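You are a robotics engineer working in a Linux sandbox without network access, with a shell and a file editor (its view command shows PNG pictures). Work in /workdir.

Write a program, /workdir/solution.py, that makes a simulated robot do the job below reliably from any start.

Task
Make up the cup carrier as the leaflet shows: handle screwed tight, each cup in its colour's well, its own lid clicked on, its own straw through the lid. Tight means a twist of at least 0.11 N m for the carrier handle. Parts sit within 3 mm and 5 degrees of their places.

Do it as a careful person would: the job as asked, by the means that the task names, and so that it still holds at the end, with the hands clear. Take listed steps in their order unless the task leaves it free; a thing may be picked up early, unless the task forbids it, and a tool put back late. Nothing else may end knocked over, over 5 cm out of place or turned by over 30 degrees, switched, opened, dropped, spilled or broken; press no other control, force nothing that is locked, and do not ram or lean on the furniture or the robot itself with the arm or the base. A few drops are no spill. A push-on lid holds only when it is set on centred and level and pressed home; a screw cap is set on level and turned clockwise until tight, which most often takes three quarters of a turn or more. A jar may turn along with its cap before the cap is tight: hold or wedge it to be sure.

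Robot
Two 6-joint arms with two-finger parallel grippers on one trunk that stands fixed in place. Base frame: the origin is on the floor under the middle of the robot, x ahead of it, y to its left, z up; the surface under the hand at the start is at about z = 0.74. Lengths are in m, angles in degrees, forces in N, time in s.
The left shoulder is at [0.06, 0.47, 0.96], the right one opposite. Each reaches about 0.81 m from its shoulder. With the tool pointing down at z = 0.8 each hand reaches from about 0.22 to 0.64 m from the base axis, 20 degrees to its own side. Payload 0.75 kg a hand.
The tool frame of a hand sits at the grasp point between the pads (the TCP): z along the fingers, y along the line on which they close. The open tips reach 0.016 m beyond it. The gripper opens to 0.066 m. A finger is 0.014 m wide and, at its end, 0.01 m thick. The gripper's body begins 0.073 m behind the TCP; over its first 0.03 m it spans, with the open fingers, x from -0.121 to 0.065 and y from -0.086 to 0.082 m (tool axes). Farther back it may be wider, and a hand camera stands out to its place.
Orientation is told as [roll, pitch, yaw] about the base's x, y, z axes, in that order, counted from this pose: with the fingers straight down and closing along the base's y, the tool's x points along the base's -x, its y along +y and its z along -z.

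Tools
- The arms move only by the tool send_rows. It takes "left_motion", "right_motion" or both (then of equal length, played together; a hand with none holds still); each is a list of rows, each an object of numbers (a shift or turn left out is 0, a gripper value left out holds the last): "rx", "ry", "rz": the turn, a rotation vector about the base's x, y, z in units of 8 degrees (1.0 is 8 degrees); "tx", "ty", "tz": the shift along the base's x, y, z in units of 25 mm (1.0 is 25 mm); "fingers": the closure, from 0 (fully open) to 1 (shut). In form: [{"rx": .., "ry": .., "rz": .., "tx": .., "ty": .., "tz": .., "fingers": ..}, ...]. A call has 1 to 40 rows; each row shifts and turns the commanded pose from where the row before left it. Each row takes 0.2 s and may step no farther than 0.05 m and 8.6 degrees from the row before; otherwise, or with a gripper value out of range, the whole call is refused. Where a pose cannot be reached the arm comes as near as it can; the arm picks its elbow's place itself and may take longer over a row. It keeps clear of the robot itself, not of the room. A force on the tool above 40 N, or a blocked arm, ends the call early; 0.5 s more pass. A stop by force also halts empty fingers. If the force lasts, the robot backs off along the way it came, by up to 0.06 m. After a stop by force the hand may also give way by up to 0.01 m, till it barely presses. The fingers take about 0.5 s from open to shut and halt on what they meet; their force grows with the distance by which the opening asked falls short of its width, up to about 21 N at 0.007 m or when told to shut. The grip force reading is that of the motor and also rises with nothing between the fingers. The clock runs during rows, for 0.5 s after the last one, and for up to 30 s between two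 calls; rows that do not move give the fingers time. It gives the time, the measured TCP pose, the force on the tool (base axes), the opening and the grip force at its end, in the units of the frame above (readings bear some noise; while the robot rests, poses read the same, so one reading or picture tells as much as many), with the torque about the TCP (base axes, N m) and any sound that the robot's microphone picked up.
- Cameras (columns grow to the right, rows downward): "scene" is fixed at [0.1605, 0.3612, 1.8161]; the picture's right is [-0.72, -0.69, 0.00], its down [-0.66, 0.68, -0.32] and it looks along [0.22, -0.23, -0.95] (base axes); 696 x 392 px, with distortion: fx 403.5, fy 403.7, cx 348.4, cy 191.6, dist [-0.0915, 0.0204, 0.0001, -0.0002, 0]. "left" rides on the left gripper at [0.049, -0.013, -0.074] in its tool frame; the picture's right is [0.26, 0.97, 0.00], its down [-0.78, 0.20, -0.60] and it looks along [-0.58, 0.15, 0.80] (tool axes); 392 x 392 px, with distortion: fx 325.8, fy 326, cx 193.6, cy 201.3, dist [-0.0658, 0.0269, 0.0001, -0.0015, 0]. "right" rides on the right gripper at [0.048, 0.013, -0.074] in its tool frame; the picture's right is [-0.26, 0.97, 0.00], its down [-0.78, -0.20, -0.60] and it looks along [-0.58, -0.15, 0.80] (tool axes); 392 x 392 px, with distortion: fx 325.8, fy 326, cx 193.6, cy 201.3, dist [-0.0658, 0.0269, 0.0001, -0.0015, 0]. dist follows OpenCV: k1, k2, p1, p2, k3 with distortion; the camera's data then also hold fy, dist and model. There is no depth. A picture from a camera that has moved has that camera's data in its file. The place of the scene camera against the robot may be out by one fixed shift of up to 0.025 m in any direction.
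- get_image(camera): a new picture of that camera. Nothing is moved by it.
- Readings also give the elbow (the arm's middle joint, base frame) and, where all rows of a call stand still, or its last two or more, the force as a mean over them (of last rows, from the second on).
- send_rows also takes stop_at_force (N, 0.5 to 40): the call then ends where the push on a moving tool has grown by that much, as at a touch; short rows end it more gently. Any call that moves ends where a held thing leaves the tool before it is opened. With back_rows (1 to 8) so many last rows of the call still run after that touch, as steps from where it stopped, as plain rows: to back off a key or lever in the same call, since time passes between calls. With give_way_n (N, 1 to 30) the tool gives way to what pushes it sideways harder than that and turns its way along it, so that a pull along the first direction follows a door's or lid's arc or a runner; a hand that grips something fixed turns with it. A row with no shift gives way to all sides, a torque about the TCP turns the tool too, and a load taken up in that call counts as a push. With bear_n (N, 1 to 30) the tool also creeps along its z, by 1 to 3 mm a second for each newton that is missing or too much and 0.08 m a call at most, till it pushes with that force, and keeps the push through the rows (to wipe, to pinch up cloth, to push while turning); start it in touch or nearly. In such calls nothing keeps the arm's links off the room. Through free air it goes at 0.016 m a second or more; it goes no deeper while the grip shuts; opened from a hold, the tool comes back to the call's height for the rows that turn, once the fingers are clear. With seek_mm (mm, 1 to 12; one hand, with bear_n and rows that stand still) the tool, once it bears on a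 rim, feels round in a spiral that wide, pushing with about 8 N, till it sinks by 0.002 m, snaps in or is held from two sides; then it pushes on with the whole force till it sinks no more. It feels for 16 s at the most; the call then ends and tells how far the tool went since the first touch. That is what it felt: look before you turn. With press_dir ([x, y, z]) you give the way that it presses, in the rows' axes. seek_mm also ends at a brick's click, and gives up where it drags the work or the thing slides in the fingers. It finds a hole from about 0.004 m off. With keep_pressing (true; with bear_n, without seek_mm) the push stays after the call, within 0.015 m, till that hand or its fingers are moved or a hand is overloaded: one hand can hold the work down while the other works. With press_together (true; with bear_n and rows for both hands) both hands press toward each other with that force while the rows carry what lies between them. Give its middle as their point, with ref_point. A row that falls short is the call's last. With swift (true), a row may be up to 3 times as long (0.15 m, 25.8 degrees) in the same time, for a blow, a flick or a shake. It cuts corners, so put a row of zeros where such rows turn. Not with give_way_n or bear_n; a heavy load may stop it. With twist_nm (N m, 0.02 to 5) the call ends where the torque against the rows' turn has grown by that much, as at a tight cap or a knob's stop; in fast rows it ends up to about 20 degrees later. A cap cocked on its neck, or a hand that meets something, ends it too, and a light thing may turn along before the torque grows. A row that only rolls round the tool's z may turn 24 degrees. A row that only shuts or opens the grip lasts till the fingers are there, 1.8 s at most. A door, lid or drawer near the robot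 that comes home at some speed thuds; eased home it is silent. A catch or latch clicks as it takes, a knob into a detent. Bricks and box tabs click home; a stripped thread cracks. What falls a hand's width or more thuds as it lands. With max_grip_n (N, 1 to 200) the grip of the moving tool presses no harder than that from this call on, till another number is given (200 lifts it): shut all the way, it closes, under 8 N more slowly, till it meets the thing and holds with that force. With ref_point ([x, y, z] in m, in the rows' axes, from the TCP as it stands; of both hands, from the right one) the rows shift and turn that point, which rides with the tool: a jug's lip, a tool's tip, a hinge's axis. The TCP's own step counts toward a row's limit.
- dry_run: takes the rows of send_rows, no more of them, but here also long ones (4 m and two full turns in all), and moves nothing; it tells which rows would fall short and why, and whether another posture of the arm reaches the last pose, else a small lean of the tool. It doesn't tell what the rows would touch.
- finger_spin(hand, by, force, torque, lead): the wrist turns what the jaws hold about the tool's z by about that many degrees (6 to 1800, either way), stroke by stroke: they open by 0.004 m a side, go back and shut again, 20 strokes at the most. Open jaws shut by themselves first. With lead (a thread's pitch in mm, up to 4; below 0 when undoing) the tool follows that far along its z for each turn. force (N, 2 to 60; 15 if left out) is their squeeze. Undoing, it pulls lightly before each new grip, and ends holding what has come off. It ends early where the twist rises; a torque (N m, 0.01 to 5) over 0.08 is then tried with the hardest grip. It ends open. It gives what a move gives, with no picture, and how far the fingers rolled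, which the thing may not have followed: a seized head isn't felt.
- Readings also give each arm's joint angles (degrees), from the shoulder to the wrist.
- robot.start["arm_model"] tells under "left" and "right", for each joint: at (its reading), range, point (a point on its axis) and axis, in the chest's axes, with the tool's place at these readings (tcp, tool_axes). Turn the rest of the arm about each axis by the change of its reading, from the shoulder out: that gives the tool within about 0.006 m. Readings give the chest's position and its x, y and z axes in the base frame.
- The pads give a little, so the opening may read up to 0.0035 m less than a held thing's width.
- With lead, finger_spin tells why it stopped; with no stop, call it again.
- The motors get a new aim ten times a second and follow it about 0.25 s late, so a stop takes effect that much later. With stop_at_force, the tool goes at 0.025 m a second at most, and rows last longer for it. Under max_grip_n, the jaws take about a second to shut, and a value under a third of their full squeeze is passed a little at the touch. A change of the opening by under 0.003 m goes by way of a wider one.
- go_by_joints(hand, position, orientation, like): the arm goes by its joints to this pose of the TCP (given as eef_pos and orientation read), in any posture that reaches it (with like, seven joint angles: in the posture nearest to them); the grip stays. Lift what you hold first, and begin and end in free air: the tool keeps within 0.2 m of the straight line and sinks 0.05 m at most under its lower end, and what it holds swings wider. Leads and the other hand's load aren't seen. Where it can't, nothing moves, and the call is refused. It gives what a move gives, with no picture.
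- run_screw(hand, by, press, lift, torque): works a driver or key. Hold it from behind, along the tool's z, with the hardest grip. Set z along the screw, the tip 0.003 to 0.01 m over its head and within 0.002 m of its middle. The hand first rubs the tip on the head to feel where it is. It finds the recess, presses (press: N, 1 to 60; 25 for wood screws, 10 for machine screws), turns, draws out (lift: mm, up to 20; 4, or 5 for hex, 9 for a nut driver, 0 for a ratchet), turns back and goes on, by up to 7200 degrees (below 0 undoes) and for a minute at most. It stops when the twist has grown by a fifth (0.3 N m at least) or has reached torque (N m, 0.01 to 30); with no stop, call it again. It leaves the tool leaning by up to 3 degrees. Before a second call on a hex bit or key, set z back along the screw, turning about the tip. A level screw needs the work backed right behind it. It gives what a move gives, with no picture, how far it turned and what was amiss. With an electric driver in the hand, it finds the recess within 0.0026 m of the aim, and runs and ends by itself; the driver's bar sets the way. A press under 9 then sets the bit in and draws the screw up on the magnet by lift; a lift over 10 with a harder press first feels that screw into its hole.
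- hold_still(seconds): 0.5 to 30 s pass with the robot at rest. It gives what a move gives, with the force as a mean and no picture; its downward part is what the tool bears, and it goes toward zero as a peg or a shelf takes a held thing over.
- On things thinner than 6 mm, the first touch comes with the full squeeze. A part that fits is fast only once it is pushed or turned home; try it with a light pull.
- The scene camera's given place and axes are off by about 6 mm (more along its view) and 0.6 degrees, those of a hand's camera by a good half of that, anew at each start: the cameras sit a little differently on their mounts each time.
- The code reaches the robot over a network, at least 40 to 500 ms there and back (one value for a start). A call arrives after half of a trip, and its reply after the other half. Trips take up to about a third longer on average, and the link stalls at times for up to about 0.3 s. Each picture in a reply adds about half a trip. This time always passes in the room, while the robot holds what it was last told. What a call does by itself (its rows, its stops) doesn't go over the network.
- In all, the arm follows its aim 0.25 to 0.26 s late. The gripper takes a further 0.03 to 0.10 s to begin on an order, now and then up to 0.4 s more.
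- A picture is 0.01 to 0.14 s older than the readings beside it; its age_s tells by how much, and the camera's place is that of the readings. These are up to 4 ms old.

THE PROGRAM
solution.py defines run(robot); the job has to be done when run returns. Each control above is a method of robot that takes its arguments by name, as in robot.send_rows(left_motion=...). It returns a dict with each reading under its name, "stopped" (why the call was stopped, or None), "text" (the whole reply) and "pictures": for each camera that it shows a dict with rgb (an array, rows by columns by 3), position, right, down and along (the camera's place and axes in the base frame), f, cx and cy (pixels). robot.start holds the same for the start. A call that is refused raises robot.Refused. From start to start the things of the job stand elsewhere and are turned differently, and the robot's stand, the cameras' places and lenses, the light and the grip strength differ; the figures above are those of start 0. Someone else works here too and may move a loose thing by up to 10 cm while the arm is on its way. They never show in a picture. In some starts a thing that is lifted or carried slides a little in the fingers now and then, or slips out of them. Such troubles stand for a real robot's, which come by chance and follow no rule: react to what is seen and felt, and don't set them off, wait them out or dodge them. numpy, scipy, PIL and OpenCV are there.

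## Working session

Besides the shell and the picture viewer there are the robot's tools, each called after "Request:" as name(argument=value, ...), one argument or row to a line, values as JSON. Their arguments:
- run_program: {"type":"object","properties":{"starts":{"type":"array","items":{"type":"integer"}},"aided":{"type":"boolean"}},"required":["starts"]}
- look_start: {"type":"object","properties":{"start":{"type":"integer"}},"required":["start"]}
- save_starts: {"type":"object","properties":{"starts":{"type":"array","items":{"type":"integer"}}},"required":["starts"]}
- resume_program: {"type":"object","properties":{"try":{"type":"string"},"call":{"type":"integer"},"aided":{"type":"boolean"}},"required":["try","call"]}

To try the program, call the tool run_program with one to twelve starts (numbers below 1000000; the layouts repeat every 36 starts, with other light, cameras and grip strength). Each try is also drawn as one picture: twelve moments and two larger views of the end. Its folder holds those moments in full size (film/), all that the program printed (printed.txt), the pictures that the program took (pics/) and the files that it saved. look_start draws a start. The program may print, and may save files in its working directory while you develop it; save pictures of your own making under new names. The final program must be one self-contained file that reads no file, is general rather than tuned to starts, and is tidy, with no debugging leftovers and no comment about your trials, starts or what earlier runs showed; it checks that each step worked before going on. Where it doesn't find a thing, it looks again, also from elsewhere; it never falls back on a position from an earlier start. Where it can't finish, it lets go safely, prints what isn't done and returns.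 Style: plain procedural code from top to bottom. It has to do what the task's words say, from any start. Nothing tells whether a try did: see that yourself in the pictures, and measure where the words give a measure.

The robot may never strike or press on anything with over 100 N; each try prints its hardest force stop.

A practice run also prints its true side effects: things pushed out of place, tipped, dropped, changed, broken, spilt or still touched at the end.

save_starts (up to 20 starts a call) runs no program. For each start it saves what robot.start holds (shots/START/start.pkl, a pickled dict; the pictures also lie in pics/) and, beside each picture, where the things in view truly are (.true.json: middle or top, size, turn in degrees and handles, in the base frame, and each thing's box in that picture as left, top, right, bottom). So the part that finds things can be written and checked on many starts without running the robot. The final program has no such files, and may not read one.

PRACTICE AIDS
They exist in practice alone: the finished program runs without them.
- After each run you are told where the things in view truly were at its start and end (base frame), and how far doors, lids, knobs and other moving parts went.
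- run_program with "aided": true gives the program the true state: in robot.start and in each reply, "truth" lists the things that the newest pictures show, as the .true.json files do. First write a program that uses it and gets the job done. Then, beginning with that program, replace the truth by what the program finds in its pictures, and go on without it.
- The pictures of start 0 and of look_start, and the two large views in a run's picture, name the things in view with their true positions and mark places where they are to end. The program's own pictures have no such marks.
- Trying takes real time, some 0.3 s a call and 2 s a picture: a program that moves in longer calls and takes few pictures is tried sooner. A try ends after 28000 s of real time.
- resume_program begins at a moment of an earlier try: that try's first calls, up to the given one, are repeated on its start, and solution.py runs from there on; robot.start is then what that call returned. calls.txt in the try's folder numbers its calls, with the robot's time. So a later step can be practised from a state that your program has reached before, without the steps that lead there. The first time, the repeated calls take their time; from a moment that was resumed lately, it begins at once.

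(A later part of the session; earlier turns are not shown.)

```bash
cd /workdir; cat src/c_motion.py src/d_survey.py
```

```text
# ---------------------------------------------------------------- driving the arms

TOOL_DOWN = np.diag([-1.0, 1.0, -1.0])
# A joint stops short of its command by a constant, a share of its load and its friction.
LAG = np.array([[0, -0.9, -0.43, 0, -0.08, 0], [0] * 6, [0.12, 0.7, 0.52, 0.25, 0.27, 0.1]]).T * DEG
LAG_DOUBT = np.array([[0.1, 0.6, 0.4, 0.1, 0.2, 0.1], [0, 0.15, 0.15, 0.3, 0.3, 0], [0.08, 0.25, 0.2, 0.15, 0.15, 0.08]]).T * DEG
SCATTER = np.array([0.08, 0.12, 0.22, 0.2, 0.22, 0.15]) * DEG    # of where a joint stops for one command
STIFFNESS = np.array([60, 265, 227, 20, 80, 15])    # N m / rad


def note(reply):
    """Takes over the readings of a reply; the tool's pose refines the coarser joint angles."""
    state["reply"] = reply
    state["clicked"] |= any(sound in str(reply.get("heard")) for sound in ("snap", "click"))
    for hand, sign in zip(HANDS, (-1, 1)):
        q = np.array(reply[hand + "_joint angles"])[[0, 1, 3, 4, 5, 6]] * [sign, 1, 1, sign, 1, sign] * DEG
        frames = links(hand, q)
        rotation = Rotation.from_euler("xyz", reply[hand + "_orientation"], degrees=True).as_matrix() @ TOOL_DOWN
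        miss = untwist(inverse(frames[6]) @ frame(rotation, reply[hand + "_eef_pos"]))
        trust = np.repeat([3.0, 1.0], 3)
        motions = adjoint(inverse(frames[6])) @ screws(frames) * trust[:, None]
        q += np.linalg.solve(motions.T @ motions + np.eye(6), motions.T @ (miss * trust))
        moved = norm(q - arms[hand].get("reading", q))
        if moved > 0.05 * DEG:
            fade_slack(hand, moved)
        arms[hand].update(reading=q, gap=reply[hand + "_finger_gap"])
    return reply


def lag_terms(hand, reading, direction):
    return np.c_[np.ones(6), moments(links(hand, reading)), direction * np.ones(6)]


def command_for(hand, reading, direction):
    """The pose to command so that joints that move in this direction stop at reading."""
    return tool(hand, reading + (arms[hand]["lag"] * lag_terms(hand, reading, direction)).sum(1))


def learn_lag(hand, wanted, direction):
    """Corrects the lag model of the joints that have clearly moved."""
    arm = arms[hand]
    terms = lag_terms(hand, wanted, direction)
    for joint in np.flatnonzero(direction):
        arm["lag doubt"][joint, 0, 0] += (0.025 * DEG) ** 2
        weights, expected = gain(arm["lag doubt"][joint], terms[[joint]], SCATTER[joint] ** 2)
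        arm["lag"][joint] += weights[:, 0] * np.clip(wanted[joint] - arm["reading"][joint], -0.6 * DEG, 0.6 * DEG)
        arm["lag doubt"][joint] -= weights @ expected @ weights.T


def send(hand, poses, **options):
    """Leads the commanded pose through poses, one row or more each; gives the reason if it was stopped."""
    arm, rows = arms[hand], []
    for pose in poses:
        step = np.r_[(pose - arm["command"])[:3, 3] / 0.025, untwist(pose @ inverse(arm["command"]))[3:] / (8 * DEG)]
        count = int(max(norm(step[:3]) / 1.9, norm(step[3:]) / 1.05)) + 1
        rows += [dict(zip(("tx", "ty", "tz", "rx", "ry", "rz"), (step / count).tolist()))] * count
        arm["command"] = pose
    for first in range(0, len(rows), 40):
        reply = note(state["robot"].send_rows(**{hand + "_motion": rows[first:first + 40]}, **options))
        if reply["stopped"]:
            arm.update(command=command_for(hand, arm["reading"], 0), in_step=False)
            return reply["stopped"]
    return None


def restate_command(hand):
    """In free air, commands a pose outright, for the rows that follow to count from."""
    arm = arms[hand]
    arm.update(command=command_for(hand, arm["reading"], 0), in_step=True)
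    orientation = Rotation.from_matrix(arm["command"][:3, :3] @ TOOL_DOWN).as_euler("xyz", degrees=True)
    try:
        note(state["robot"].go_by_joints(hand=hand, position=arm["command"][:3, 3].tolist(), orientation=orientation.tolist(),
                                         like=state["reply"][hand + "_joint angles"]))
    except state["robot"].Refused:
        arm["in_step"] = False


def follow(hand, path, free=True, **options):
    """Moves through true joint angles, one set a row, and leaves the joints resting amid their friction."""
    wanted = np.array([q - joint_error(hand, q - state["x"][SLOTS[hand]][:6]) for q in path])
    steps = np.diff(np.vstack([arms[hand]["reading"], wanted]), axis=0)
    directions = np.clip(steps / (0.03 * DEG), -1, 1)
    late = np.sign(steps[-3:].sum(0)) * (np.abs(steps[-3:].sum(0)) > 0.04 * DEG)
    commands = [command_for(hand, q, direction) for q, direction in zip(wanted[:-1], directions)]
    stopped = send(hand, commands + [command_for(hand, wanted[-1], late)] * 3 + [command_for(hand, wanted[-1], 0)], **options)
    if stopped and not options:
        raise Setback(f"the {hand} arm was stopped: {stopped}")
    if free and not stopped:
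        learn_lag(hand, wanted[-1], late * (np.abs(steps[-3:].sum(0)) > 2 * SCATTER))
    return stopped


def eased(count):
    """count steps from 0 to 1 that start and end gently."""
    speeds = np.minimum(np.minimum(np.arange(count), np.arange(count)[::-1]) + 0.5, 2)
    return np.cumsum(speeds) / speeds.sum()


def trace(hand, poses):
    """The joint angles for a series of tool poses, in the arm's present posture."""
    now = joints(hand)
    path = joints_for(hand, poses, np.sign(now[4]))
    if np.isnan(path).any() or np.abs(np.diff(np.vstack([now, path]), axis=0)).max() > 30 * DEG:
        raise Setback(f"the {hand} arm cannot reach")
    return path


def glide(hand, goal, step=0.012, **options):
    """Moves the tool in a straight line."""
    start = where(hand)
    way = untwist(inverse(start) @ goal)
    count = int(max(norm(way[:3]) / step, norm(way[3:]) / (4 * DEG)) * 1.2 + 1.5)
    return follow(hand, trace(hand, start @ twist(eased(count)[:, None] * way)), **options)


def set_fingers(hand, gap):
    """Opens the fingers to gap, or with gap 0 shuts them with their full force."""
    note(state["robot"].send_rows(**{hand + "_motion": [dict(fingers=float(np.clip(1 - gap / OPEN, 0, 1)))] * 2}))


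# ---------------------------------------------------------------- keeping clear

CLOSE = 0.008    # the least room at a working pose
WIDE = 0.028     # the room kept on the way
# Balls (x, y, z, radius) in the tool's frame. Those at the fingertips are too small, as these may come closer.
FINGER_BALLS = np.array([[x, y, z, r] for xs, y, z, r in [
    ((-1, 5), 5, 11, -2), ((-1, 6), 6, 1, 1), ((-4, 8), 8, -11, 4), ((-7, 9), 11, -25, 7),
    ((-11, 11), 16, -42, 12), ((-15, 15), 17, -60, 14)] for x in xs]) / 1000
PALM_BALLS = np.array([[x, y, -88, 18] for x in (-22, 12) for y in range(-69, 70, 23)] + [
    [-10, 0, -125, 36], [51, -13, -83, 20], [35, -10, -105, 18], [-95, 0, -117, 31], [-62, 0, -120, 28],
    [0, 0, -165, 42], [0, 0, -200, 42]]) / 1000
ARM_SHARES = np.linspace(0, 0.8, 5)[:, None]
ARM_RADII = np.repeat([0.06, 0.045, 0.038], [1, 4, 5])


def load(hand):
    """The name of what the hand holds, or None."""
    return next((name for name in present() if things[name]["parent"] == hand), None)


def thing_balls(name):
    """Small balls that line a thing's surface."""
    balls = []
    for part in SHAPES[name]:
        radius, half = part["size"][0], part["size"][2]
        angles = np.linspace(0, 2 * np.pi, 8 if radius > 0.007 else 1, endpoint=False)
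        for z in np.linspace(0.004 - half, half - 0.004, int(half / 0.011) + 1):
            balls += [[(radius - 0.004) * np.cos(a), (radius - 0.004) * np.sin(a), part["centre"][2, 3] + z, 0.004] for a in angles]
    return np.array(balls)


def hand_balls(hand, pose, gap):
    """The centres and radii of balls that cover a hand."""
    balls = np.vstack([FINGER_BALLS, FINGER_BALLS * [1, -1, 1, 1], PALM_BALLS * [1, 1 if hand == "left" else -1, 1, 1]])
    opening = np.outer(np.repeat([0.5, -0.5, 0], [len(FINGER_BALLS)] * 2 + [len(PALM_BALLS)]), [0, 1, 0])
    return put(pose, balls[:, :3] + np.asarray(gap)[..., None, None] * opening), balls[:, 3]


def arm_balls(hand, q, gap):
    """The same for the whole arm; the upper arm and forearm come last."""
    frames = links(hand, q)
    centres, radii = hand_balls(hand, frames[..., 6, :, :], gap)
    shoulder, elbow, wrist = (frames[..., k, None, :3, 3] for k in (1, 2, 4))
    return (np.concatenate([centres, shoulder + (elbow - shoulder) * ARM_SHARES, elbow + (wrist - elbow) * ARM_SHARES], -2),
            np.r_[radii, ARM_RADII])


def ball_gaps(first, first_radii, second, second_radii):
    """The least distance between two sets of balls."""
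    squares = (first ** 2).sum(-1)[..., :, None] + (second ** 2).sum(-1)[..., None, :] - 2 * first @ np.swapaxes(second, -1, -2)
    return (np.sqrt(np.abs(squares)) - first_radii[:, None] - second_radii).min((-1, -2))


def obstacles(hand, skip=(), other_arm=True):
    """What a hand has to keep clear of, and the balls of its load."""
    held, other = load(hand), OTHER[hand]
    scene = dict(solids=surroundings([held, *skip], keep_out), load=np.zeros((0, 4)), arm=None)
    if held and held not in skip:
        scene["load"] = thing_balls(held)
        scene["load"][:, :3] = put(inverse(where(hand)) @ where(held), scene["load"][:, :3])
    if other_arm:
        centres, radii = arm_balls(other, np.array([joints(other), *arms[other]["plans"]]), arms[other]["gap"])
        scene["arm"] = centres.reshape(-1, 3), np.tile(radii, len(centres))
    return scene


def room(hand, q, scene, gap=None):
    """The distance from the arm and its load to the nearest obstacle, for each row of joint angles."""
    gap = np.broadcast_to(arms[hand]["gap"] if gap is None else gap, len(q))
    if len(q) > 100:
        return np.concatenate([room(hand, q[k:k + 100], scene, gap[k:k + 100]) for k in range(0, len(q), 100)])
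    centres, radii = arm_balls(hand, q, gap)
    own = ball_gaps(centres[:, :-12], radii[:-12], centres[:, -10:], radii[-10:]) + 0.015
    centres = np.concatenate([centres, put(tool(hand, q), scene["load"][:, :3])], 1)
    radii = np.r_[radii, scene["load"][:, 3]]
    nearest = distances(scene["solids"], centres.reshape(-1, 3)).min(0).reshape(centres.shape[:2])
    least = np.minimum((np.minimum(nearest, centres[..., 2] - TABLE) - radii).min(1), own)
    return np.minimum(least, ball_gaps(centres, radii, *scene["arm"])) if scene["arm"] else least


# ---------------------------------------------------------------- paths

LEVERS = np.array([0.5, 0.5, 0.4, 0.15, 0.22, 0.1])    # m of the hand's travel for a joint's radian


def route(hand, goal):
    """Joint angles between which straight moves lead clear of everything to goal."""
    scene, ends = obstacles(hand), np.array([joints(hand), goal])
    at_ends = room(hand, ends, scene)

    def advance(start, end):
        """How far the way is clear from start to end, and whether that is all of it."""
        line = np.linspace(start, end, int(norm((end - start) * LEVERS) / 0.015) + 2)
        needed = (at_ends - 0.002 + 0.1 * norm((line[:, None] - ends) * LEVERS)).min(1).clip(None, WIDE)
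        blocked = np.flatnonzero(room(hand, line, scene) < needed)
        return (line[max(blocked[0] - 2, 0)], False) if len(blocked) else (end, True)

    def grow(tree, target):
        branch = min(tree, key=lambda branch: norm((branch[-1] - target) * LEVERS))
        reached, arrived = advance(branch[-1], target)
        tree.append(branch + [reached])
        return arrived

    trees = [[[ends[0]]], [[ends[1]]]]
    joined = grow(trees[0], goal)
    for attempt in range(500):
        if joined:
            break
        tree, opposite = trees[attempt % 2], trees[1 - attempt % 2]
        raised = np.array([0, -0.2, -0.2, 0, 0, 0]) + chance.normal(0, 0.2 + min(attempt / 150, 0.6), 6) * [0.6, 0.6, 0.6, 1, 1, 1]
        middle = ends[attempt % 2] + (ends[1 - attempt % 2] - ends[attempt % 2]) * chance.random() ** 2
        offset = state["x"][SLOTS[hand]][:6]
        grow(tree, np.clip(middle + raised, LOWEST + offset, HIGHEST + offset))
        joined = grow(opposite, tree[-1][-1])
    if not joined:
        raise Setback(f"no clear way for the {hand} arm")
    path = trees[0][-1][:-1] + trees[1][-1][::-1]
    for _ in range(25 if len(path) > 2 else 0):
        first, second = np.sort(chance.choice(len(path) - 1, 2, replace=False))
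        cut = [path[k] + (path[k + 1] - path[k]) * chance.random() for k in (first, second)]
        if advance(*cut)[1]:
            path = path[:first + 1] + cut + path[second + 1:]
    corners = [path[0]]
    while len(path) > 1:
        path = path[next((k for k in range(len(path) - 1, 1, -1) if advance(path[0], path[k])[1]), 1):]
        corners.append(path[0])
    return corners


def travel(hand, goal):
    """Takes the arm to true joint angles, round whatever is in the way."""
    for _ in range(3):
        if not arms[hand]["in_step"]:
            restate_command(hand)
        corners, path = route(hand, goal), []
        for start, end in zip(corners, corners[1:]):
            poses = tool(hand, np.linspace(start, end, 11))
            steps = np.array([untwist(step) for step in inverse(poses[:-1]) @ poses[1:]])
            rows = max(norm(steps[:, :3]).max() / 0.035, norm(steps[:, 3:]).max() / (7.5 * DEG), np.abs(end - start).max() / (100 * DEG))
            path += list(start + eased(int(10 * rows) + 3)[:, None] * (end - start))
        follow(hand, path)
        if np.abs(joints(hand) - goal).max() < 5 * DEG:
            return
    raise Setback(f"the {hand} arm does not get to its goal")


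def park(hand):
    """Moves an arm up and to its own side."""
    goal = np.array([5, -35, 115, 0, 85, 0]) * DEG
    if norm((joints(hand) - goal) * LEVERS) > 0.05:
        travel(hand, goal)


# ---------------------------------------------------------------- choosing views

def offset_derivative(name, base, key, at=None):
    """How the filter's state moves name against base at the frame key; tilts count as at 5 cm."""
    derivative = adjoint(inverse(key)) @ (locate(name, at)[1] - locate(base, at)[1])
    return derivative * np.array([1, 1, 0.5, 0.05, 0.05, 0])[:, None]


def doubt_of(derivative, covariance):
    return np.sqrt(np.trace(derivative @ covariance @ derivative.T))


def foresee(hand, q, names):
    """The filter's covariance as a picture of these things from the joint angles q would leave it."""
    picture = bare_picture(hand + " camera", readings() | {hand: q - joint_error(hand, q)})
    eye_derivative, covariance = locate(picture["camera"], picture["at"])[1], state["P"]
    for name in names:
        pose, derivative = locate(name, picture["at"])
        points, normals, labels = outline(name, pose, picture, surroundings([name]))
        weights = np.where(labels == PLAIN, 0.2, 0.6)
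        if weights.sum() > 12:
            matrix, _ = condense(edge_derivative(picture, pose, points, normals), 0 * weights, weights)
            weights, expected = gain(covariance, matrix @ adjoint(inverse(pose)) @ (derivative - eye_derivative),
                                     np.eye(6) + matrix @ SHAPE_NOISE @ matrix.T)
            covariance = covariance - weights @ expected @ weights.T
    return covariance


def viewpoints(hand, target, near, far, count=1500):
    """Clear joint angles from which the hand's camera faces target, the handiest first."""
    ways = unit(chance.normal(size=(count, 3)))
    ways[:, 2] = np.abs(ways[:, 2])
    eyes = pointing(-ways, target + ways * chance.uniform(near, far, (count, 1))) @ turn(2, chance.uniform(0, 2 * np.pi, count))
    q = joints_for(hand, eyes @ inverse(things[hand + " camera"]["base"]), 1)
    q = q[within_limits(hand, q) & (q[:, 4] > 15 * DEG) & (np.abs(q[:, 3]) < 120 * DEG)]
    q = q[room(hand, q, obstacles(hand)) > WIDE] if len(q) else q
    return q[np.argsort(norm((q - joints(hand)) * LEVERS))]


def go_to_view(hand, target, names, derivative, near=0.13, far=0.35):
    """Takes the hand's camera to where seeing these things tells most about derivative. False if nowhere."""
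    views = viewpoints(hand, target, near, far)
    views = views[np.unique((np.linspace(0, 0.99, 36) ** 2 * len(views)).astype(int))] if len(views) else views
    costs = [doubt_of(derivative, foresee(hand, q, names)) * (1 + 0.3 * norm((q - joints(hand)) * LEVERS)) for q in views]
    for best in np.argsort(costs)[:3]:
        try:
            travel(hand, views[best])
            return True
        except Setback:
            continue
    return False


# ---------------------------------------------------------------- getting to know the table

PARTS = ["handle"] + [f"{colour} {part}" for part in ("cup", "lid", "straw") for colour in COLOURS]
# How far out the arms, the hand cameras and the scene camera may be.
PRIOR = np.r_[np.tile(np.r_[OFFSET, SAG, SLACK], 2), np.repeat([0.0035, 0.4 * DEG, 0.0035, 0.4 * DEG, 0.02, 0.7 * DEG], 3)]


def begin(robot):
    """Sets up the arms, the cameras and the filter from the readings at the start."""
    for table in (state, arms, things, fixtures, keep_out):
        table.clear()
    state.update(robot=robot, x=np.zeros(STATES), P=np.zeros((STATES, STATES)), lenses={}, casts={}, clicked=False, tries=0, done=set())
    for hand in HANDS:
        arms[hand] = {"lag": LAG.copy(), "lag doubt": LAG_DOUBT[:, :, None] ** 2 * np.eye(3), "in_step": False, "plans": []}
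    note(robot.start)
    for camera, parent in zip(CAMERAS, HANDS + (None,)):
        shot = robot.start["pictures"][camera.split()[0]]
        axes = Rotation.from_matrix(np.array([shot["right"], shot["down"], shot["along"]]).T).as_matrix()
        attach(camera, parent, frame(axes, shot["position"]), 0)
        state["lenses"][camera] = dict(focal=np.array([shot["f"], shot["fy"]]), middle=np.array([shot["cx"], shot["cy"]]),
                                       shape=shot["rgb"].shape[:2])
        state["casts"][camera] = [colour_cast(shot["rgb"])]
    state["P"][:len(PRIOR), :len(PRIOR)] = np.diag(PRIOR ** 2)
    for hand in HANDS:
        arms[hand]["command"] = command_for(hand, arms[hand]["reading"], 0)
    keep_out.update({"trunk": block((-0.375, 0.175), (-0.6, 0.6), 0.86), "camera pole": block((-0.24, -0.14), (-0.05, 0.05), 2),
                     "side wall": block((-1, 2), (-2, -0.6), 2), "back wall": block((0.75, 2), (-2, 2), 2)})


def upright(name, z):
    """The pose that a thing would have if it stood straight with its foot at the height z."""
    pose = where(name)
    return shift(*pose[:2, 3], z) @ inverse(pointing(pose[:3, 2], np.zeros(3))) @ frame(pose[:3, :3], np.zeros(3))


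def level_carrier():
    align("carrier", upright("carrier", TABLE), [1, 1, 0.0003], [0.1, 0.1, 1000])


def sight_carrier(picture):
    """Finds the carrier in one picture of a camera that may still be far out, and feeds the filter."""
    if "carrier" in things and observe("carrier", picture):
        return True
    picture["pose"] = locate(picture["camera"], picture["at"])[0]
    for guess in candidates("carrier", [picture]):
        result = fit("carrier", guess, spread(0.03, 6), [picture], 12)
        if result["share"] > 0.6 and result["seen"] > 50:
            if "carrier" not in things:
                attach("carrier", None, guess, spread([0.03, 0.03, 0.0003], [0.1, 0.1, 10]))
            return bool(observe("carrier", picture, result["pose"]))
    return False


def sight_fingers(hand, pictures):
    """Learns how a camera sits on its hand from the open fingers, which stay put in all its pictures."""
    rgb = np.max([picture["rgb"] for picture in pictures if picture["camera"] == hand + " camera"], 0)
    grey = rgb.mean(2).clip(0, 255).astype(np.uint8)
    dark = grey < cv2.threshold(grey, 0, 1, cv2.THRESH_OTSU)[0]
    picture = bare_picture(hand + " camera", readings())
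    picture.update(rgb=rgb, labels=np.where(dark, RUBBER, PLAIN).astype(np.uint8), robot=np.full(grey.shape, np.inf))
    attach("open fingers", hand, where(hand), spread(0.0003, 0.2))
    result = fit("open fingers", where(hand), spread(0.004, 0.5), [picture], 32)
    observe("open fingers", picture, result["pose"])
    del things["open fingers"]


def reweigh(pictures):
    """Weighs all pictures afresh, as the first ones were weighed round a poor estimate."""
    fixed = np.r_[0:12, 18:30, 36:len(PRIOR)]
    doubts = PRIOR.copy()
    doubts[fixed] *= 2
    state["P"] = np.diag(np.r_[doubts, np.tile(np.repeat([0.01, 5 * DEG], 3), len(SHAPES))] ** 2)
    for hand in HANDS:
        sight_fingers(hand, pictures)
    for before, picture in zip(pictures[:1] + pictures, pictures):
        for hand in HANDS:
            fade_slack(hand, norm(picture["at"][hand] - before["at"][hand]))
        for name in present():
            observe(name, picture, where(name), 8)
    feed(np.eye(STATES)[fixed], -state["x"][fixed], np.diag(PRIOR[fixed] ** 2))
    level_carrier()


def calibrate():
    """Learns the errors of arms and cameras from views of the carrier, high above everything. Gives the pictures."""
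    keep_out.update(front=block((0.2, 2), (-2, 2), TABLE + 0.23), back=block((0.65, 2), (-2, 2), TABLE + 0.29))
    for hand in HANDS:
        lifted = where(hand)
        lifted[2, 3] = max(lifted[2, 3], 1.04)
        if not np.isnan(joints_for(hand, lifted, 1)).any():
            glide(hand, lifted, 0.03, free=False)
    for hand in sorted(HANDS, key=lambda hand: -abs(where(hand)[1, 3])):
        park(hand)
    pictures = [shoot("scene camera")]
    sight_carrier(pictures[0])
    for hand in HANDS:
        working = viewpoints(hand, np.array([0.45, SHOULDER[hand][1] / 3, 0.8]), 0.3, 0.4)[::8]
        seen = 0
        for _ in range(12):
            if "carrier" in things:
                derivative = np.vstack([offset_derivative(hand, "carrier", tool(hand, q) @ shift(z=0.1), {hand: q}) for q in working])
                go_to_view(hand, where("carrier")[:3, 3], ["carrier"], derivative, 0.3, 0.5)
            else:
                travel(hand, viewpoints(hand, chance.normal([0.45, 0.1, TABLE], [0.05, 0.08, 0]), 0.4, 0.5)[0])
            pictures.append(shoot(hand + " camera"))
            seen += sight_carrier(pictures[-1])
            if seen == 6:
                break
        if seen < 4:
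            raise Setback(f"the {hand} camera does not find the carrier")
        park(hand)
    reweigh(pictures)
    return pictures


def insight(picture, spots):
    """For each spot, how well a picture fixes its place: the inverse of a covariance."""
    rays = spots - picture["pose"][:3, 3]
    across = np.eye(3) - unit(rays)[:, :, None] * unit(rays)[:, None]
    return across * (shows(picture, spots) / norm(rays).clip(0.3) ** 2)[:, None, None]


def look_around(hand, spots, pictures, count):
    """Adds pictures from where the hand's camera tells most about the spots that is not yet known."""
    camera = hand + " camera"
    known = 2 * np.eye(3) + sum(insight(picture, spots) for picture in pictures)
    views = np.vstack([chance.permutation(viewpoints(hand, spot, 0.3, 0.55, 400))[:10] for spot in chance.choice(spots, 12)])
    insights = np.array([insight(bare_picture(camera, readings() | {hand: q - joint_error(hand, q)}), spots) for q in views])
    for _ in range(min(count, len(views))):
        doubts = np.trace(inverse(known + insights), axis1=2, axis2=3).mean(1)
        best = (doubts * (1 + 0.15 * norm((views - joints(hand)) * LEVERS))).argmin()
        known, insights[best] = known + insights[best], 0
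        try:
            travel(hand, views[best])
        except Setback:
            continue
        pictures.append(shoot(camera))


def take_stock(names, pictures):
    """Searches the pictures for those of these things that are not known, and notes the ones found."""
    for name in names:
        pose = None if name in things else search(name, pictures)
        if pose is not None:
            attach(name, None, pose, wobble(name, 0.002, 2))


def note_leaflet(pictures):
    """Finds the leaflet behind the carrier, as the leaning plane on which the pictures' patterns agree."""
    x, y = where("carrier")[:2, 3]
    lean, cell, feet, agreement = 32 * DEG, 0.004, np.arange(x + 0.05, x + 0.45, 0.004), []
    greys = [np.where(picture["robot"] < np.inf, np.nan, cv2.GaussianBlur(picture["rgb"].mean(2), (0, 0), 1)) for picture in pictures]
    for foot in feet:
        plane = np.array([[0, cell * np.sin(lean), foot], [cell, 0, y - 0.5], [0, cell * np.cos(lean), TABLE + 0.01], [0, 0, 1]])
        patterns = []
        for picture, grey in zip(pictures, greys):
            lens = np.c_[np.diag(np.r_[picture["focal"], 1])[:, :2], np.r_[picture["middle"], 1]]
            flat = cv2.warpPerspective(grey, lens @ (inverse(picture["pose"]) @ plane)[:3], (250, 72),
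                                       flags=cv2.WARP_INVERSE_MAP | cv2.INTER_LINEAR, borderValue=np.nan)
            patterns.append(np.nan_to_num(cv2.Laplacian(flat, -1, ksize=5) / 300).clip(-1, 1))
        products = (np.sum(patterns, 0) ** 2 - np.sum(np.square(patterns), 0)) / (np.count_nonzero(patterns, 0) ** 2 + 5)
        agreement.append(np.convolve(products.sum(0), np.ones(round(0.42 / cell)), "same"))
    best = np.max(agreement, 1).argmax()
    middle = np.flatnonzero(agreement[best] > 0.98 * agreement[best].max()).mean()
    foot = shift(feet[best], y - 0.5 + middle * cell, TABLE)
    fixtures["leaflet"] = (foot @ turn(1, lean), [box_part(PLAIN, 0.012, 0.43, 0.315)])
    fixtures["leaflet's stand"] = (foot @ shift(x=0.145), [box_part(PLAIN, 0.1, 0.43, 0.15)])
    x, y = foot[:2, 3]
    keep_out.update({"back wall": block((x + 0.2, 2), (-2, 2), 2), "next leaflet": block((x - 0.03, 2), (y + 0.55, 2), TABLE + 0.29),
                     "next workplace": block((0.2, 2), (y + 0.7, 2), TABLE + 0.29)})


def note_rack():
    """Places the board with the sockets by the straws that still stand in it."""
    places = [where(f"{colour} straw")[:2, 3] - SOCKETS[colour] for colour in COLOURS if f"{colour} straw" in things
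              and things[f"{colour} straw"]["parent"] is None and where(f"{colour} straw")[2, 2] > 0.98]
    if places:
        fixtures["rack"] = (shift(*np.median(places, 0), TABLE), RACK)


def survey(pictures):
    """Finds all parts, and what else stands among them."""
    ahead, middle = where("carrier")[:2, 3]
    keep_out["back wall"] = block((max(ahead + 0.3, 0.75), 2), (-2, 2), 2)
    for count in (5, 3, 3):
        for hand, side in zip(HANDS, (1, -1)):
            spots = chance.uniform((0.28, 0.08, TABLE), (0.8, 0.55, TABLE + 0.18), (150, 3)) * [1, side, 1] + [0, middle, 0]
            look_around(hand, spots, pictures, count)
            park(hand)
        pictures.append(shoot("scene camera"))
        take_stock(["tray"] + PARTS, pictures)
        if all(name in things for name in PARTS):
            break
    reweigh(pictures)
    note_leaflet(pictures)
    note_rack()
    del keep_out["front"], keep_out["back"]
```

```bash
cd /workdir; cat src/e_grasp.py
```

```text
# ---------------------------------------------------------------- choosing grips

# The ways to hold each kind of thing: height on its axis, depth between the fingers, width there,
# handicap, and the tool's tilts from the axis (above 0 with the hand's camera underneath).
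HOLDS = {
    "handle": [(0.182, 0.004, 0.03, 0, range(-90, 91, 15)), (0.11, 0.009, 0.01, 1, (-120, -90, -60, 60, 90, 120))],
    "cup": [(0.1155, 0, 0.052, 0, range(-45, 46, 15)), (0.088, 0.004, 0.048, 0.1, (-90, -75, -60, 60, 75, 90)),
            (0.025, 0.004, 0.043, 1, (-120, -90, 90, 120))],
    "lid": [(0.0175, 0.011, 0.022, 0, (-10, 0, 10)), (0.0195, 0.011, 0.022, 0.1, (-30, -20, 20, 30)),
            (0.0205, 0.011, 0.022, 0.3, (-40, 40, 50)), (0.0055, 0.009, 0.059, 1, (-120, -90, -60, 60, 90, 120, 180))],
    "straw": [(0.16, 0.006, 0.008, 0, range(-90, 91, 15)), (0.16, 0.013, 0.008, 0.6, (-90, 90)),
              (0.09, 0.008, 0.008, 1, (-120, -90, -60, 60, 90, 120))],
}
GRIPS = {sort: [dict(tool=shift(z=height) @ turn(1, np.pi - tilt * DEG) @ shift(-0.003, 0, -depth), width=width,
                     opening=min(OPEN, width + 0.026), handicap=handicap + abs(tilt + 15) / 150)
                for height, depth, width, handicap, tilts in holds for tilt in tilts] for sort, holds in HOLDS.items()}
AZIMUTHS = turn(2, np.arange(24) * 15 * DEG)
BACK = 0.07    # how far the open hand stands off before and after a grip
LIFT = {"handle": 0.03, "cup": 0.03, "lid": 0.03, "straw": 0.055}       # to get a thing clear of its place
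DROP = {"handle": 0.03, "cup": 0.048, "lid": 0.025, "straw": 0.15}      # the way down into its seat


def seat(name):
    """What a part is mounted on, and its pose on that."""
    colour = name.split()[0]
    if name == "handle":
        return "carrier", shift(z=PLATE)
    if kind(name) == "cup":
        return "carrier", shift(*WELLS[colour], PLATE)
    if kind(name) == "lid":
        return colour + " cup", shift(z=CUP - 0.0063)
    return colour + " lid", shift(z=0.01 - CUP)


def seat_pose(name):
    base, pose = seat(name)
    return where(base) @ pose


def margin(hand, q):
    """How far the joints are from their limits, and the wrist from being straight."""
    reading = q - state["x"][SLOTS[hand]][:6]
    return np.minimum(np.minimum(reading - LOWEST, HIGHEST - reading).min(-1), np.abs(q[..., 4]) - 8 * DEG)


def postures(hand, tools, opening, rise, scene):
    """Rates working at each of these tool poses, with the wrist bent either way.

    Gives the merits, and the joint angles there, half and fully raised, and half and fully backed off.
    """
    stages = np.stack([tools, shift(z=rise / 2) @ tools, shift(z=rise) @ tools, tools @ shift(z=-BACK / 2), tools @ shift(z=-BACK)], 1)
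    q = np.concatenate([joints_for(hand, stages, bend) for bend in (1, -1)])
    margins = np.nan_to_num(margin(hand, q).min(1), nan=-1)
    able = np.flatnonzero((margins > 4 * DEG) & (np.ptp(np.nan_to_num(q), axis=1).max(1) < 70 * DEG))
    rooms = np.zeros(len(q))
    for stage in range(5):
        if len(able):
            found = room(hand, q[able, stage], scene, opening)
            rooms[able] = np.minimum(rooms[able], found) if stage else found
            able = able[found > CLOSE]
    stretch = (70 * DEG - q[:, 0, 2]).clip(0)    # a straight elbow is unsteady
    merits = rooms.clip(0, 0.03) / 0.03 + margins.clip(0, 25 * DEG) / (25 * DEG) - stretch - 0.3 * (q[:, 0, 4] < 0) - 0.1 * np.abs(q[:, 0, 3])
    return np.where(rooms > CLOSE, merits, -np.inf), q


def scene_with(name, pose, arm=None):
    """The obstacles to an empty hand if a part were at pose; arm holds the other arm's balls, if it is in the way."""
    return dict(solids=surroundings([name], keep_out | {"part": (pose, SHAPES[name])}), load=np.zeros((0, 4)), arm=arm)


def compatible(sort):
    """For each two grips, whether two hands can have them at once."""
    balls = [hand_balls("left", grip["tool"], grip["opening"]) for grip in GRIPS[sort]]
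    return np.array([[(ball_gaps(put(AZIMUTHS[::2], first[0]), first[1], *second) > 0.018).sum() > 1 for second in balls] for first in balls])


def grip_values(name):
    """For each hand and grip, how well the part gets from there to its seat, with the other hand's help if need be."""
    sort, values = kind(name), {}
    scene = scene_with(name, seat_pose(name))
    handicaps = np.array([grip["handicap"] for grip in GRIPS[sort]])
    for hand in HANDS:
        values[hand] = np.array([postures(hand, seat_pose(name) @ AZIMUTHS @ grip["tool"], grip["opening"], DROP[sort], scene)[0].max()
                                 for grip in GRIPS[sort]]) - handicaps
    stands = np.array([sort != "straw" and grip["tool"][2, 2] < -0.6 for grip in GRIPS[sort]])
    by_table = np.where(stands, max(values[hand][stands].max(initial=-np.inf) for hand in HANDS) - 2.5 - handicaps, -np.inf)
    values, both = {hand: np.maximum(values[hand], by_table) for hand in HANDS}, compatible(sort)
    for _ in range(2):
        values = {hand: np.maximum(values[hand], np.where(both, values[OTHER[hand]], -np.inf).max(1) - 4 - handicaps) for hand in HANDS}
    return values


def best_grip(hand, name, pose, values, rise, scene):
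    """The best way to take a part at pose: its merit, the hand, the grip and the joint angles."""
    best = (-np.inf, hand, None, None)
    for index in np.argsort(-values):
        grip = GRIPS[kind(name)][index]
        if values[index] + 2 > best[0]:
            merits, q = postures(hand, pose @ AZIMUTHS @ grip["tool"], grip["opening"], rise, scene)
            merits += values[index] + chance.normal(0, 0.15 * state["tries"], len(merits))
            if merits.max() > best[0]:
                best = (merits.max(), hand, grip, q[merits.argmax()])
    return best


def plan_pick(name):
    """The hand, grip and joint angles with which to pick a part up."""
    values, scene = grip_values(name), scene_with(name, where(name))
    merit, *plan = max((best_grip(hand, name, where(name), values[hand], LIFT[kind(name)], scene) for hand in HANDS), key=lambda way: way[0])
    if merit == -np.inf:
        raise Setback(f"no hand can take the {name} to its place")
    return plan


def plan_placing(hand, name, pose, rise):
    """The merit and the joint angles with which a hand puts what it holds at pose."""
    tools = pose @ AZIMUTHS @ inverse(where(name)) @ where(hand)
    merits, q = postures(hand, tools, arms[hand]["grip"]["opening"], rise, scene_with(name, pose))
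    merits += chance.normal(0, 0.15 * state["tries"], len(merits)) - 0.1 * np.nan_to_num(norm((q[:, 2] - joints(hand)) * LEVERS))
    return merits.max(), q[merits.argmax()]


def plan_relay(hand, name, values):
    """A free spot at which the hand can stand its part for the other hand: the merit and the joint angles."""
    places = chance.dirichlet(np.full(len(state["places"]), 0.2), 400) @ state["places"]
    spots = np.c_[places, np.full(len(places), TABLE + BOARD)]
    spots = spots[distances(surroundings([name]), spots).min(0) > 0.065]
    reach = np.max([norm(spots - SHOULDER[each]) for each in HANDS], 0)
    options = [(-np.inf, None)]
    for spot in spots[np.argsort(reach)[:60:4]]:
        merit, stages = plan_placing(hand, name, shift(*spot), LIFT[kind(name)])
        if merit > -np.inf:
            taken = best_grip(OTHER[hand], name, shift(*spot), values, LIFT[kind(name)], scene_with(name, shift(*spot)))[0]
            options.append((merit + max(taken, -10), stages))
    return max(options, key=lambda option: option[0])


def plan_handover(giver, name, values):
    """The giver's joint angles, and the taker's grip and joint angles, for passing a part on in the air."""
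    middles = chance.normal([np.mean(state["places"][:, 0]), 0.0, 1.06], [0.02, 0.08, 0.04], (600, 3))
    poses = frame(Rotation.random(len(middles), random_state=chance).as_matrix(), middles) @ inverse(SHAPES[name][0]["centre"])
    opening, best = arms[giver]["grip"]["opening"], (-np.inf,)
    merits, q = postures(giver, poses @ inverse(where(name)) @ where(giver), opening, 0, obstacles(giver, other_arm=False))
    for index in np.argsort(-merits)[:30]:
        if merits[index] > -np.inf:
            pose = poses[index % len(poses)]
            centres, radii = arm_balls(giver, q[index, [0, 4]], opening)
            merit, _, *plan = best_grip(OTHER[giver], name, pose, values, 0, scene_with(name, pose, (centres.reshape(-1, 3), np.tile(radii, 2))))
            if merit + merits[index] > best[0]:
                best = (merit + merits[index], q[index], *plan)
    if best[0] == -np.inf:
        raise Setback(f"the {name} cannot be brought to its place")
    return best[1:]


def plan_stroke():
    """The hand and grip for the longest clockwise turn of the handle, the joint angles to begin with, and the turn."""
    scene, count, options = scene_with("handle", where("handle")), len(AZIMUTHS), []
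    following = np.roll(np.arange(2 * count).reshape(2, count), 1, axis=1).ravel()
    for hand in HANDS:
        for grip in (grip for grip in GRIPS["handle"] if grip["width"] > 0.02):
            merits, q = postures(hand, where("handle") @ AZIMUTHS @ grip["tool"], grip["opening"], 0, scene)
            linked = (merits > -np.inf) & (merits[following] > -np.inf) & (np.abs(q[following, 0] - q[:, 0]).max(1) < 40 * DEG)
            for first in np.flatnonzero(linked):
                chain = [first]
                while linked[chain[-1]] and len(chain) < count:
                    chain.append(following[chain[-1]])
                    worth = np.log(len(chain)) + 0.25 * merits[chain].min() - 0.3 * grip["handicap"] + 0.15 * (first % 3 == 0)
                    options.append((worth + chance.normal(0, 0.04 * state["tries"]), hand, grip, q[chain], (len(chain) - 1) * 2 * np.pi / count))
    if not options:
        raise Setback("no hand can turn the handle")
    return max(options, key=lambda option: option[0])[1:]
```

```bash
cd /workdir; cat src/f_skills.py dev/wrap.py exp/x7.py build.py
```

```text
# ---------------------------------------------------------------- fine moves

def onto(name, target):
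    """The pose of a thing brought onto the foot and axis of target, turned no more than needed."""
    relative = inverse(target) @ where(name)
    return target @ inverse(pointing(relative[:3, 2], np.zeros(3))) @ frame(relative[:3, :3], np.zeros(3))


def tool_for(name, pose):
    """The tool pose that takes a held thing to pose."""
    return pose @ inverse(where(name)) @ where(things[name]["parent"])


def settle(hand, goal, key):
    """Glides to goal, and corrects until a point that rides with the tool, now at key, is about there."""
    key = inverse(where(hand)) @ key[:, 3]
    for _ in range(3):
        glide(hand, goal)
        if norm((where(hand) - goal) @ key * [1, 1, 0.5, 0]) < 0.0014:
            return


def leaning(hand, q, force, point):
    """The joint angles to aim for, so that an arm that is held at q presses down with force at point."""
    return q - force * np.r_[UP, np.cross(point, UP)] @ screws(links(hand, q)) / STIFFNESS


def press(hand, name, force):
    """Presses a held part down on what it stands on, and eases off again."""
    start = joints(hand)
    follow(hand, start + eased(4)[:, None] * (leaning(hand, start, force, where(name)[:3, 3]) - start), free=False)
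    ease_off(hand)


def ease_off(hand):
    send(hand, [command_for(hand, arms[hand]["reading"], 0)])


def grip_doubt(name, scale):
    """The covariance of a held thing that may have slid and swivelled between the pads."""
    pads = inverse(where(name)) @ where(things[name]["parent"]) @ shift(0.003, 0, 0.006)
    return spread(np.array([0.0015, 0.0004, 0.0015]) * scale, np.array([0.7, 2, 0.7]) * scale, pads) + wobble(name, 0, 0)


def inspect(hand, doubts, key, derivative, tolerance):
    """Looks from this hand, then from the other, until all things in doubts are seen and derivative is known well.

    doubts holds how far each thing may have moved since it was last seen.
    """
    unseen = dict(doubts)
    for look in range(5):
        viewer = OTHER[hand] if look else hand
        if look and not go_to_view(viewer, key[:3, 3], list(doubts), derivative):
            break
        picture = shoot(viewer + " camera")
        for name in doubts:
            if name not in unseen:
                observe(name, picture)
            elif retrace(name, picture, unseen[name]):
                del unseen[name]
        if not unseen and (doubt_of(derivative, state["P"]) < tolerance or look >= 2):
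            break
    if unseen:
        raise Setback(f"the {next(iter(unseen))} is not where it should be")


# ---------------------------------------------------------------- taking, passing on and putting down

def holds(hand):
    return abs(arms[hand]["gap"] - arms[hand]["grip"]["width"] + 0.002) < 0.0055


def close_on(hand, name, grip, stages):
    """Goes to stand off a thing, steers in by sight, and closes the fingers on it."""
    planned, goal = where(name), tool(hand, stages[0])
    arms[hand]["grip"] = grip
    set_fingers(hand, grip["opening"])
    travel(hand, stages[4])
    spot = np.r_[0, 0, (inverse(planned) @ goal)[2, 3], 1]
    moving = "carrier" if things[name]["parent"] == "carrier" else name
    loosen(moving, wobble(moving, 0.003, 1.5))
    for back in (0.03, 0):
        picture = shoot(hand + " camera")
        seen = {each: observe(each, picture) for each in present() if each != name}
        seen[name] = retrace(name, picture, wobble(name, 0.01, 8))
        if (not seen[name] if back else seen[name] is False) or norm((where(name) - planned) @ spot) > 0.015:
            raise Setback(f"the {name} is not where it was")
        tilt = pointing(inverse(planned)[:3, :3] @ where(name)[:3, 2], np.zeros(3))
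        aim = frame(planned[:3, :3], (where(name) @ spot)[:3]) @ tilt @ shift(z=-spot[2]) @ inverse(planned) @ goal
        settle(hand, aim @ shift(z=-back), where(hand))
    set_fingers(hand, 0)
    if not holds(hand):
        raise Setback(f"the {hand} hand did not get hold of the {name}")


def take_up(hand, name):
    """Notes that a thing rides in the hand; the fingers centre it and turn its axis square to their closing line."""
    pose = inverse(where(hand)) @ where(name)
    axis = pose[:3, 2] * [1, 0, 1]
    pose = frame(pose[:3, :3], pose[:3, 3] * [1, 0, 1]) @ pointing(axis @ pose[:3, :3], np.zeros(3))
    attach(name, hand, where(hand) @ pose, 0)
    loosen(name, grip_doubt(name, 1))


def release(hand):
    """Opens the fingers and backs the hand off."""
    set_fingers(hand, arms[hand]["grip"]["opening"])
    glide(hand, where(hand) @ shift(z=-BACK), free=False)
    arms[hand]["plans"] = []


def pick(name):
    hand, grip, stages = plan_pick(name)
    park(OTHER[hand])
    close_on(hand, name, grip, stages)
    take_up(hand, name)
    glide(hand, shift(z=LIFT[kind(name)]) @ where(hand), free=False)
    glance(hand + " camera")


def hand_over(giver, name, values):
    taker = OTHER[giver]
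    presenting, grip, stages = plan_handover(giver, name, values)
    park(taker)
    travel(giver, presenting[0])
    loosen(name, grip_doubt(name, 1))
    close_on(taker, name, grip, stages)
    take_up(taker, name)
    release(giver)
    park(giver)


def put_down(hand, name, stages):
    """Stands a held part on the table, or on a board if there is one."""
    park(OTHER[hand])
    travel(hand, stages[2])
    for depth in (0, BOARD):
        goal = shift(z=-depth) @ tool(hand, stages[0])
        glide(hand, goal, 0.006, free=False)
    ease_off(hand)
    attach(name, None, where(name), wobble(name, 0.003, 3))
    release(hand)
    glance(hand + " camera")


# ---------------------------------------------------------------- seating

RIM = {"handle": STUD_TOP - PLATE, "cup": WELL_TOP - PLATE, "lid": 0.0063, "straw": CUP + LID - 0.01}    # heights over the seat
HOVER = 0.01    # over that rim, while lining up


def height(name):
    return (inverse(seat_pose(name)) @ where(name))[2, 3]


def over_seat(name, above):
    """The tool pose that holds a part on its seat's axis, this far above the seat."""
    return tool_for(name, onto(name, seat_pose(name) @ shift(z=above)))


def line_up(hand, name):
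    """Lines a held part up over its seat, by sight."""
    base = seat(name)[0]
    loosen(name, grip_doubt(name, 1.5))
    loosen("carrier", wobble("carrier", 0.002, 1))
    doubts = {base: wobble(base, 0.003, 2), name: grip_doubt(name, 8)} if base != "carrier" else {name: grip_doubt(name, 8)}
    planned = seat_pose(name)
    inspect(hand, {"carrier": wobble("carrier", 0.02, 15)} | doubts, where(name), offset_derivative(name, base, where(name)), 0.001)
    if norm((seat_pose(name) - planned)[:3, 3]) > 0.012:
        raise Setback("the carrier has moved")
    settle(hand, over_seat(name, RIM[kind(name)] + HOVER), where(name))
    glance(hand + " camera")


def lower(hand, name, above):
    """Leads a held part down its seat's axis; gives the height at which it ends."""
    glide(hand, over_seat(name, above), 0.006, free=False)
    return height(name)


def insert(hand, name):
    """Lowers a part that is lined up into its seat. False if it is stopped at the rim."""
    sort = kind(name)
    if sort == "lid":
        state["clicked"] = False
        if lower(hand, name, 0.001) > 0.003:
            lower(hand, name, -0.002)
        press(hand, name, 18)
        return state["clicked"]
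    if not any(lower(hand, name, RIM[sort] - depth) < RIM[sort] - 0.004 for depth in (0.009, 0.012)):
        return False
    if sort == "handle":
        press(hand, name, 6)
    else:
        lower(hand, name, 0)
        ease_off(hand)
    return True


def seated(name):
    """Whether a part is in its seat; the handle may still ride high on its thread."""
    if name not in things or seat(name)[0] not in things or things[name]["parent"] in HANDS:
        return False
    middle = shift(z=0.01) if name == "handle" else SHAPES[name][0]["centre"]
    offset = inverse(seat_pose(name) @ middle) @ where(name) @ middle
    return norm(offset[:3, 3] * [1, 1, 0.45 if name == "handle" else 1]) < 0.004 and offset[2, 2] > np.cos(5 * DEG)


def install(hand, name, stages):
    """Puts a held part in its seat, lets go and checks how it sits."""
    base = seat(name)[0]
    park(OTHER[hand])
    arms[hand]["plans"] = list(stages)
    travel(hand, stages[2])
    for _ in range(3):
        line_up(hand, name)
        if insert(hand, name):
            break
        lower(hand, name, RIM[kind(name)] + HOVER)
    else:
        raise Setback(f"the {name} does not go into its place")
    attach(name, base, where(name), wobble(name, 0.002, 1.5))
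    release(hand)
    loosen("carrier", wobble("carrier", 0.002, 1))
    inspect(hand, {name: wobble(name, 0.006, 4)}, where(name), offset_derivative(name, base, where(name)), 0.0013)
    if not seated(name):
        raise Setback(f"the {name} does not sit right")


# ---------------------------------------------------------------- screwing

PITCH = 0.0013
BEARING = 6    # N on the handle, so that the table holds the carrier with well over the twist that is asked for


def stroke():
    """Turns the handle clockwise once, bearing down on it; gives how far the carrier turned along."""
    hand, grip, chain, angle = plan_stroke()
    park(OTHER[hand])
    close_on(hand, "handle", grip, chain[0])
    before = where("carrier")
    knob = where(hand) @ (inverse(where(hand)) @ where("handle") @ [0, 0, KNOB, 1] * [1, 0, 1, 1])
    turns = -angle * eased(int(angle / (5 * DEG)) + 2)
    path = trace(hand, shift(*knob[:2], turns * PITCH / (2 * np.pi)) @ turn(2, turns) @ shift(*-knob[:2]) @ where(hand))
    follow(hand, [leaning(hand, q, BEARING, knob[:3]) for q in path], free=False)
    ease_off(hand)
    release(hand)
    handle = inverse(before) @ where("handle") @ turn(2, -angle)
    loosen("carrier", wobble("carrier", 0.005, 3))
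    inspect(hand, {"carrier": wobble("carrier", 0.015, 120)}, before, locate("carrier")[1] * 0, 1)
    along = -untwist(inverse(before) @ where("carrier"))[5]
    attach("handle", "carrier", where("carrier") @ handle @ turn(2, along), wobble("handle", 0.001, 0.5))
    return along


# ======== dev wrapper (not in the final program)
import pickle as _pk, time as _tm, builtins as _bi, traceback as _tb, copy as _cp, os as _os
np.set_printoptions(precision=2, suppress=True, linewidth=200)
_logf = None
_REC = []
_TRUTH = {}
_SEEN = {}
_T0 = _tm.time()
def L(*a):
    global _logf
    if _logf is None: _logf = open('log.txt', 'w')
    _bi.print('[%d %.0fs]' % (len(_REC), _tm.time() - _T0), *a, file=_logf, flush=True)
def snapshot():
    return _cp.deepcopy(dict(state={k: v for k, v in state.items() if k not in ('robot', 'reply')}, arms=arms, things=things, fixtures=fixtures, keep_out=keep_out))
class _Robot:
    def __init__(s, robot): s.r = robot; s.start = robot.start; s.Refused = robot.Refused
    def __getattr__(s, name):
        def f(**k):
            r = getattr(s.r, name)(**k)
            rec = dict(name=name, k=k, r={a: b for a, b in r.items() if a != 'text'}, text=r.get('text', '')[-400:])
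            _REC.append(rec)
            if name == 'get_image':
                rec['snap'] = snapshot()
                for t in r.get('truth', []): _TRUTH.setdefault(t['name'], []).append((len(_REC), t))
            if r.get('stopped'): L('STOP', r['stopped'])
            if r.get('heard'): L('HEARD', r['heard'])
            hard = r.get('hardest press of base, trunk or arm so far')
            if hard and hard != _SEEN.get('hard'): L('ARMPRESS', hard); _SEEN['hard'] = hard
            return r
        return f
_TN = {'carrier': 'cup carrier', 'handle': 'carrier handle', 'cup': 'juice cup', 'lid': 'cup lid', 'straw': 'cup straw', 'tray': 'scrap tray'}
_HALF = {'carrier': .023, 'handle': .1, 'cup': .059, 'lid': .011, 'straw': .0875, 'tray': .015}
def truth_error(name):
    if kind(name) not in _HALF: return ''
    T = where(name); c = put(T, np.array([[0, 0, _HALF[kind(name)]]]))[0]
    tilt = np.degrees(np.arccos(np.clip(T[2, 2], -1, 1)))
    l = _TRUTH.get(_TN[kind(name)], [])
    if not l: return '%s tilt %.1f' % (c * 1e3, tilt)
    n, t = min(l, key=lambda e: norm(np.array(e[1]['centre']) - c) + 0.0005 * min(len(_REC) - e[0], 30))
    return '%s err %s tilt %.1f/%s yaw %s age %d' % ((c * 1e3).round(1), ((c - t['centre']) * 1e3).round(1), tilt, t['tilt'], t['yaw'], len(_REC) - n)
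def report():
    for name in present(): L('  ', name, things[name]['parent'], truth_error(name))
_observe = observe
def observe(name, picture, *a):
    r = _observe(name, picture, *a)
    if r is not None: L('    obs', picture['camera'][:5], name, r, '%.2f/%d' % _LASTFIT[0], truth_error(name))
    return r
_fit = fit
_LASTFIT = [(0, 0)]
def fit(*a):
    r = _fit(*a); _LASTFIT[0] = (r['share'], r['seen']); return r
_follow = follow
def follow(hand, path, free=True, **o):
    r = _follow(hand, path, free, **o)
    L('  move', hand, len(path), 'err', (where(hand) - tool(hand, path[-1]))[:3, 3] * 1e3, 'dq', (joints(hand) - path[-1]) / DEG, 'q', (joints(hand) / DEG).round(), 'F', state['reply'][hand + '_contact_force'])
    return r
def wrapped(job):
    def run(robot):
        global _T0
        _T0 = _tm.time()
        try: job(_Robot(robot))
        except Exception:
            L(_tb.format_exc()); _bi.print(_tb.format_exc()[-600:])
        report(); checkpoint('end'); _REC.append(dict(name='end', snap=snapshot(), start=robot.start))
        _pk.dump(_REC, open('rec.pkl', 'wb'))
    return run
def checkpoint(label):
    "save the state so that a later try can resume here"
    L('CHECKPOINT', label, 'call', _BASE[0] + len(_REC))
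    _pk.dump((_BASE[0] + len(_REC), snapshot(), state['reply'], _TRUTH), open('cp_%s.pkl' % label, 'wb'))
_BASE = [0]
def resume(robot, path):
    n, snap, reply, truth = _pk.load(open(path, 'rb')); _BASE[0] = n
    for k, t in (('state', state), ('arms', arms), ('things', things), ('fixtures', fixtures), ('keep_out', keep_out)): t.clear(); t.update(snap.get(k, {}))
    state.update(robot=robot, reply=reply); note(robot.hold_still(seconds=0.5))
    _TRUTH.update({k: [(0, t) for _, t in l[-8:]] for k, l in truth.items()})
def rel(name, base):
    T = inverse(where(base)) @ where(name)
    return '%s in %s: %s tilt %.1f' % (name, base, (T[:3, 3] * 1e3).round(1), np.degrees(np.arccos(min(T[2, 2], 1))))
def status(hand):
    r = state['reply']
    return '%s gap %.1f grip %.1f F %s T %s' % (hand, r[hand + '_finger_gap'] * 1e3, r[hand + '_grasp_force'], r[hand + '_contact_force'], r[hand + '_torque'])
_set_fingers = set_fingers
def set_fingers(hand, gap):
    _set_fingers(hand, gap); L('  fingers', gap, status(hand))
def job(robot):
    begin(robot)
    survey(calibrate())
    state["places"] = np.array([where(n)[:2, 3] for n in PARTS + ["carrier"]])
    report(); checkpoint('survey')
    name = 'handle'
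    pick(name); hand = things[name]['parent']
    merit, stages = plan_placing(hand, name, seat_pose(name), DROP[name])
    install(hand, name, stages); L('==', rel(name, 'carrier'), truth_error(name))
    checkpoint('stud')
    for k in range(14):
        a = stroke(); L('== along', a / DEG, rel(name, 'carrier'), truth_error(name), truth_error('carrier'))
        if a > 20 * DEG: break
    checkpoint('tight')
_plan_stroke = plan_stroke
def plan_stroke():
    r = _plan_stroke(); L('== stroke', r[0], 'tilt %.0f' % np.degrees(np.arctan2(r[1]['tool'][0, 2], -r[1]['tool'][2, 2])), (r[2][0, 0] / DEG).round(), (r[2][-1, 0] / DEG).round(), r[3] / DEG); return r
_ease_off = ease_off
def ease_off(hand):
    L('== before easing', status(hand)); _ease_off(hand)
_lower = lower
def lower(hand, name, above):
    r = _lower(hand, name, above); L('== lower', above, rel(name, seat(name)[0]), status(hand)); return r
run = wrapped(job)
import sys,glob
# python3 build.py [extra files]: src/*.py + extras -> solution.py
parts=sorted(glob.glob('/workdir/src/*.py'))+sys.argv[1:]
open('/workdir/solution.py','w').write(''.join(open(p).read() for p in parts))
```

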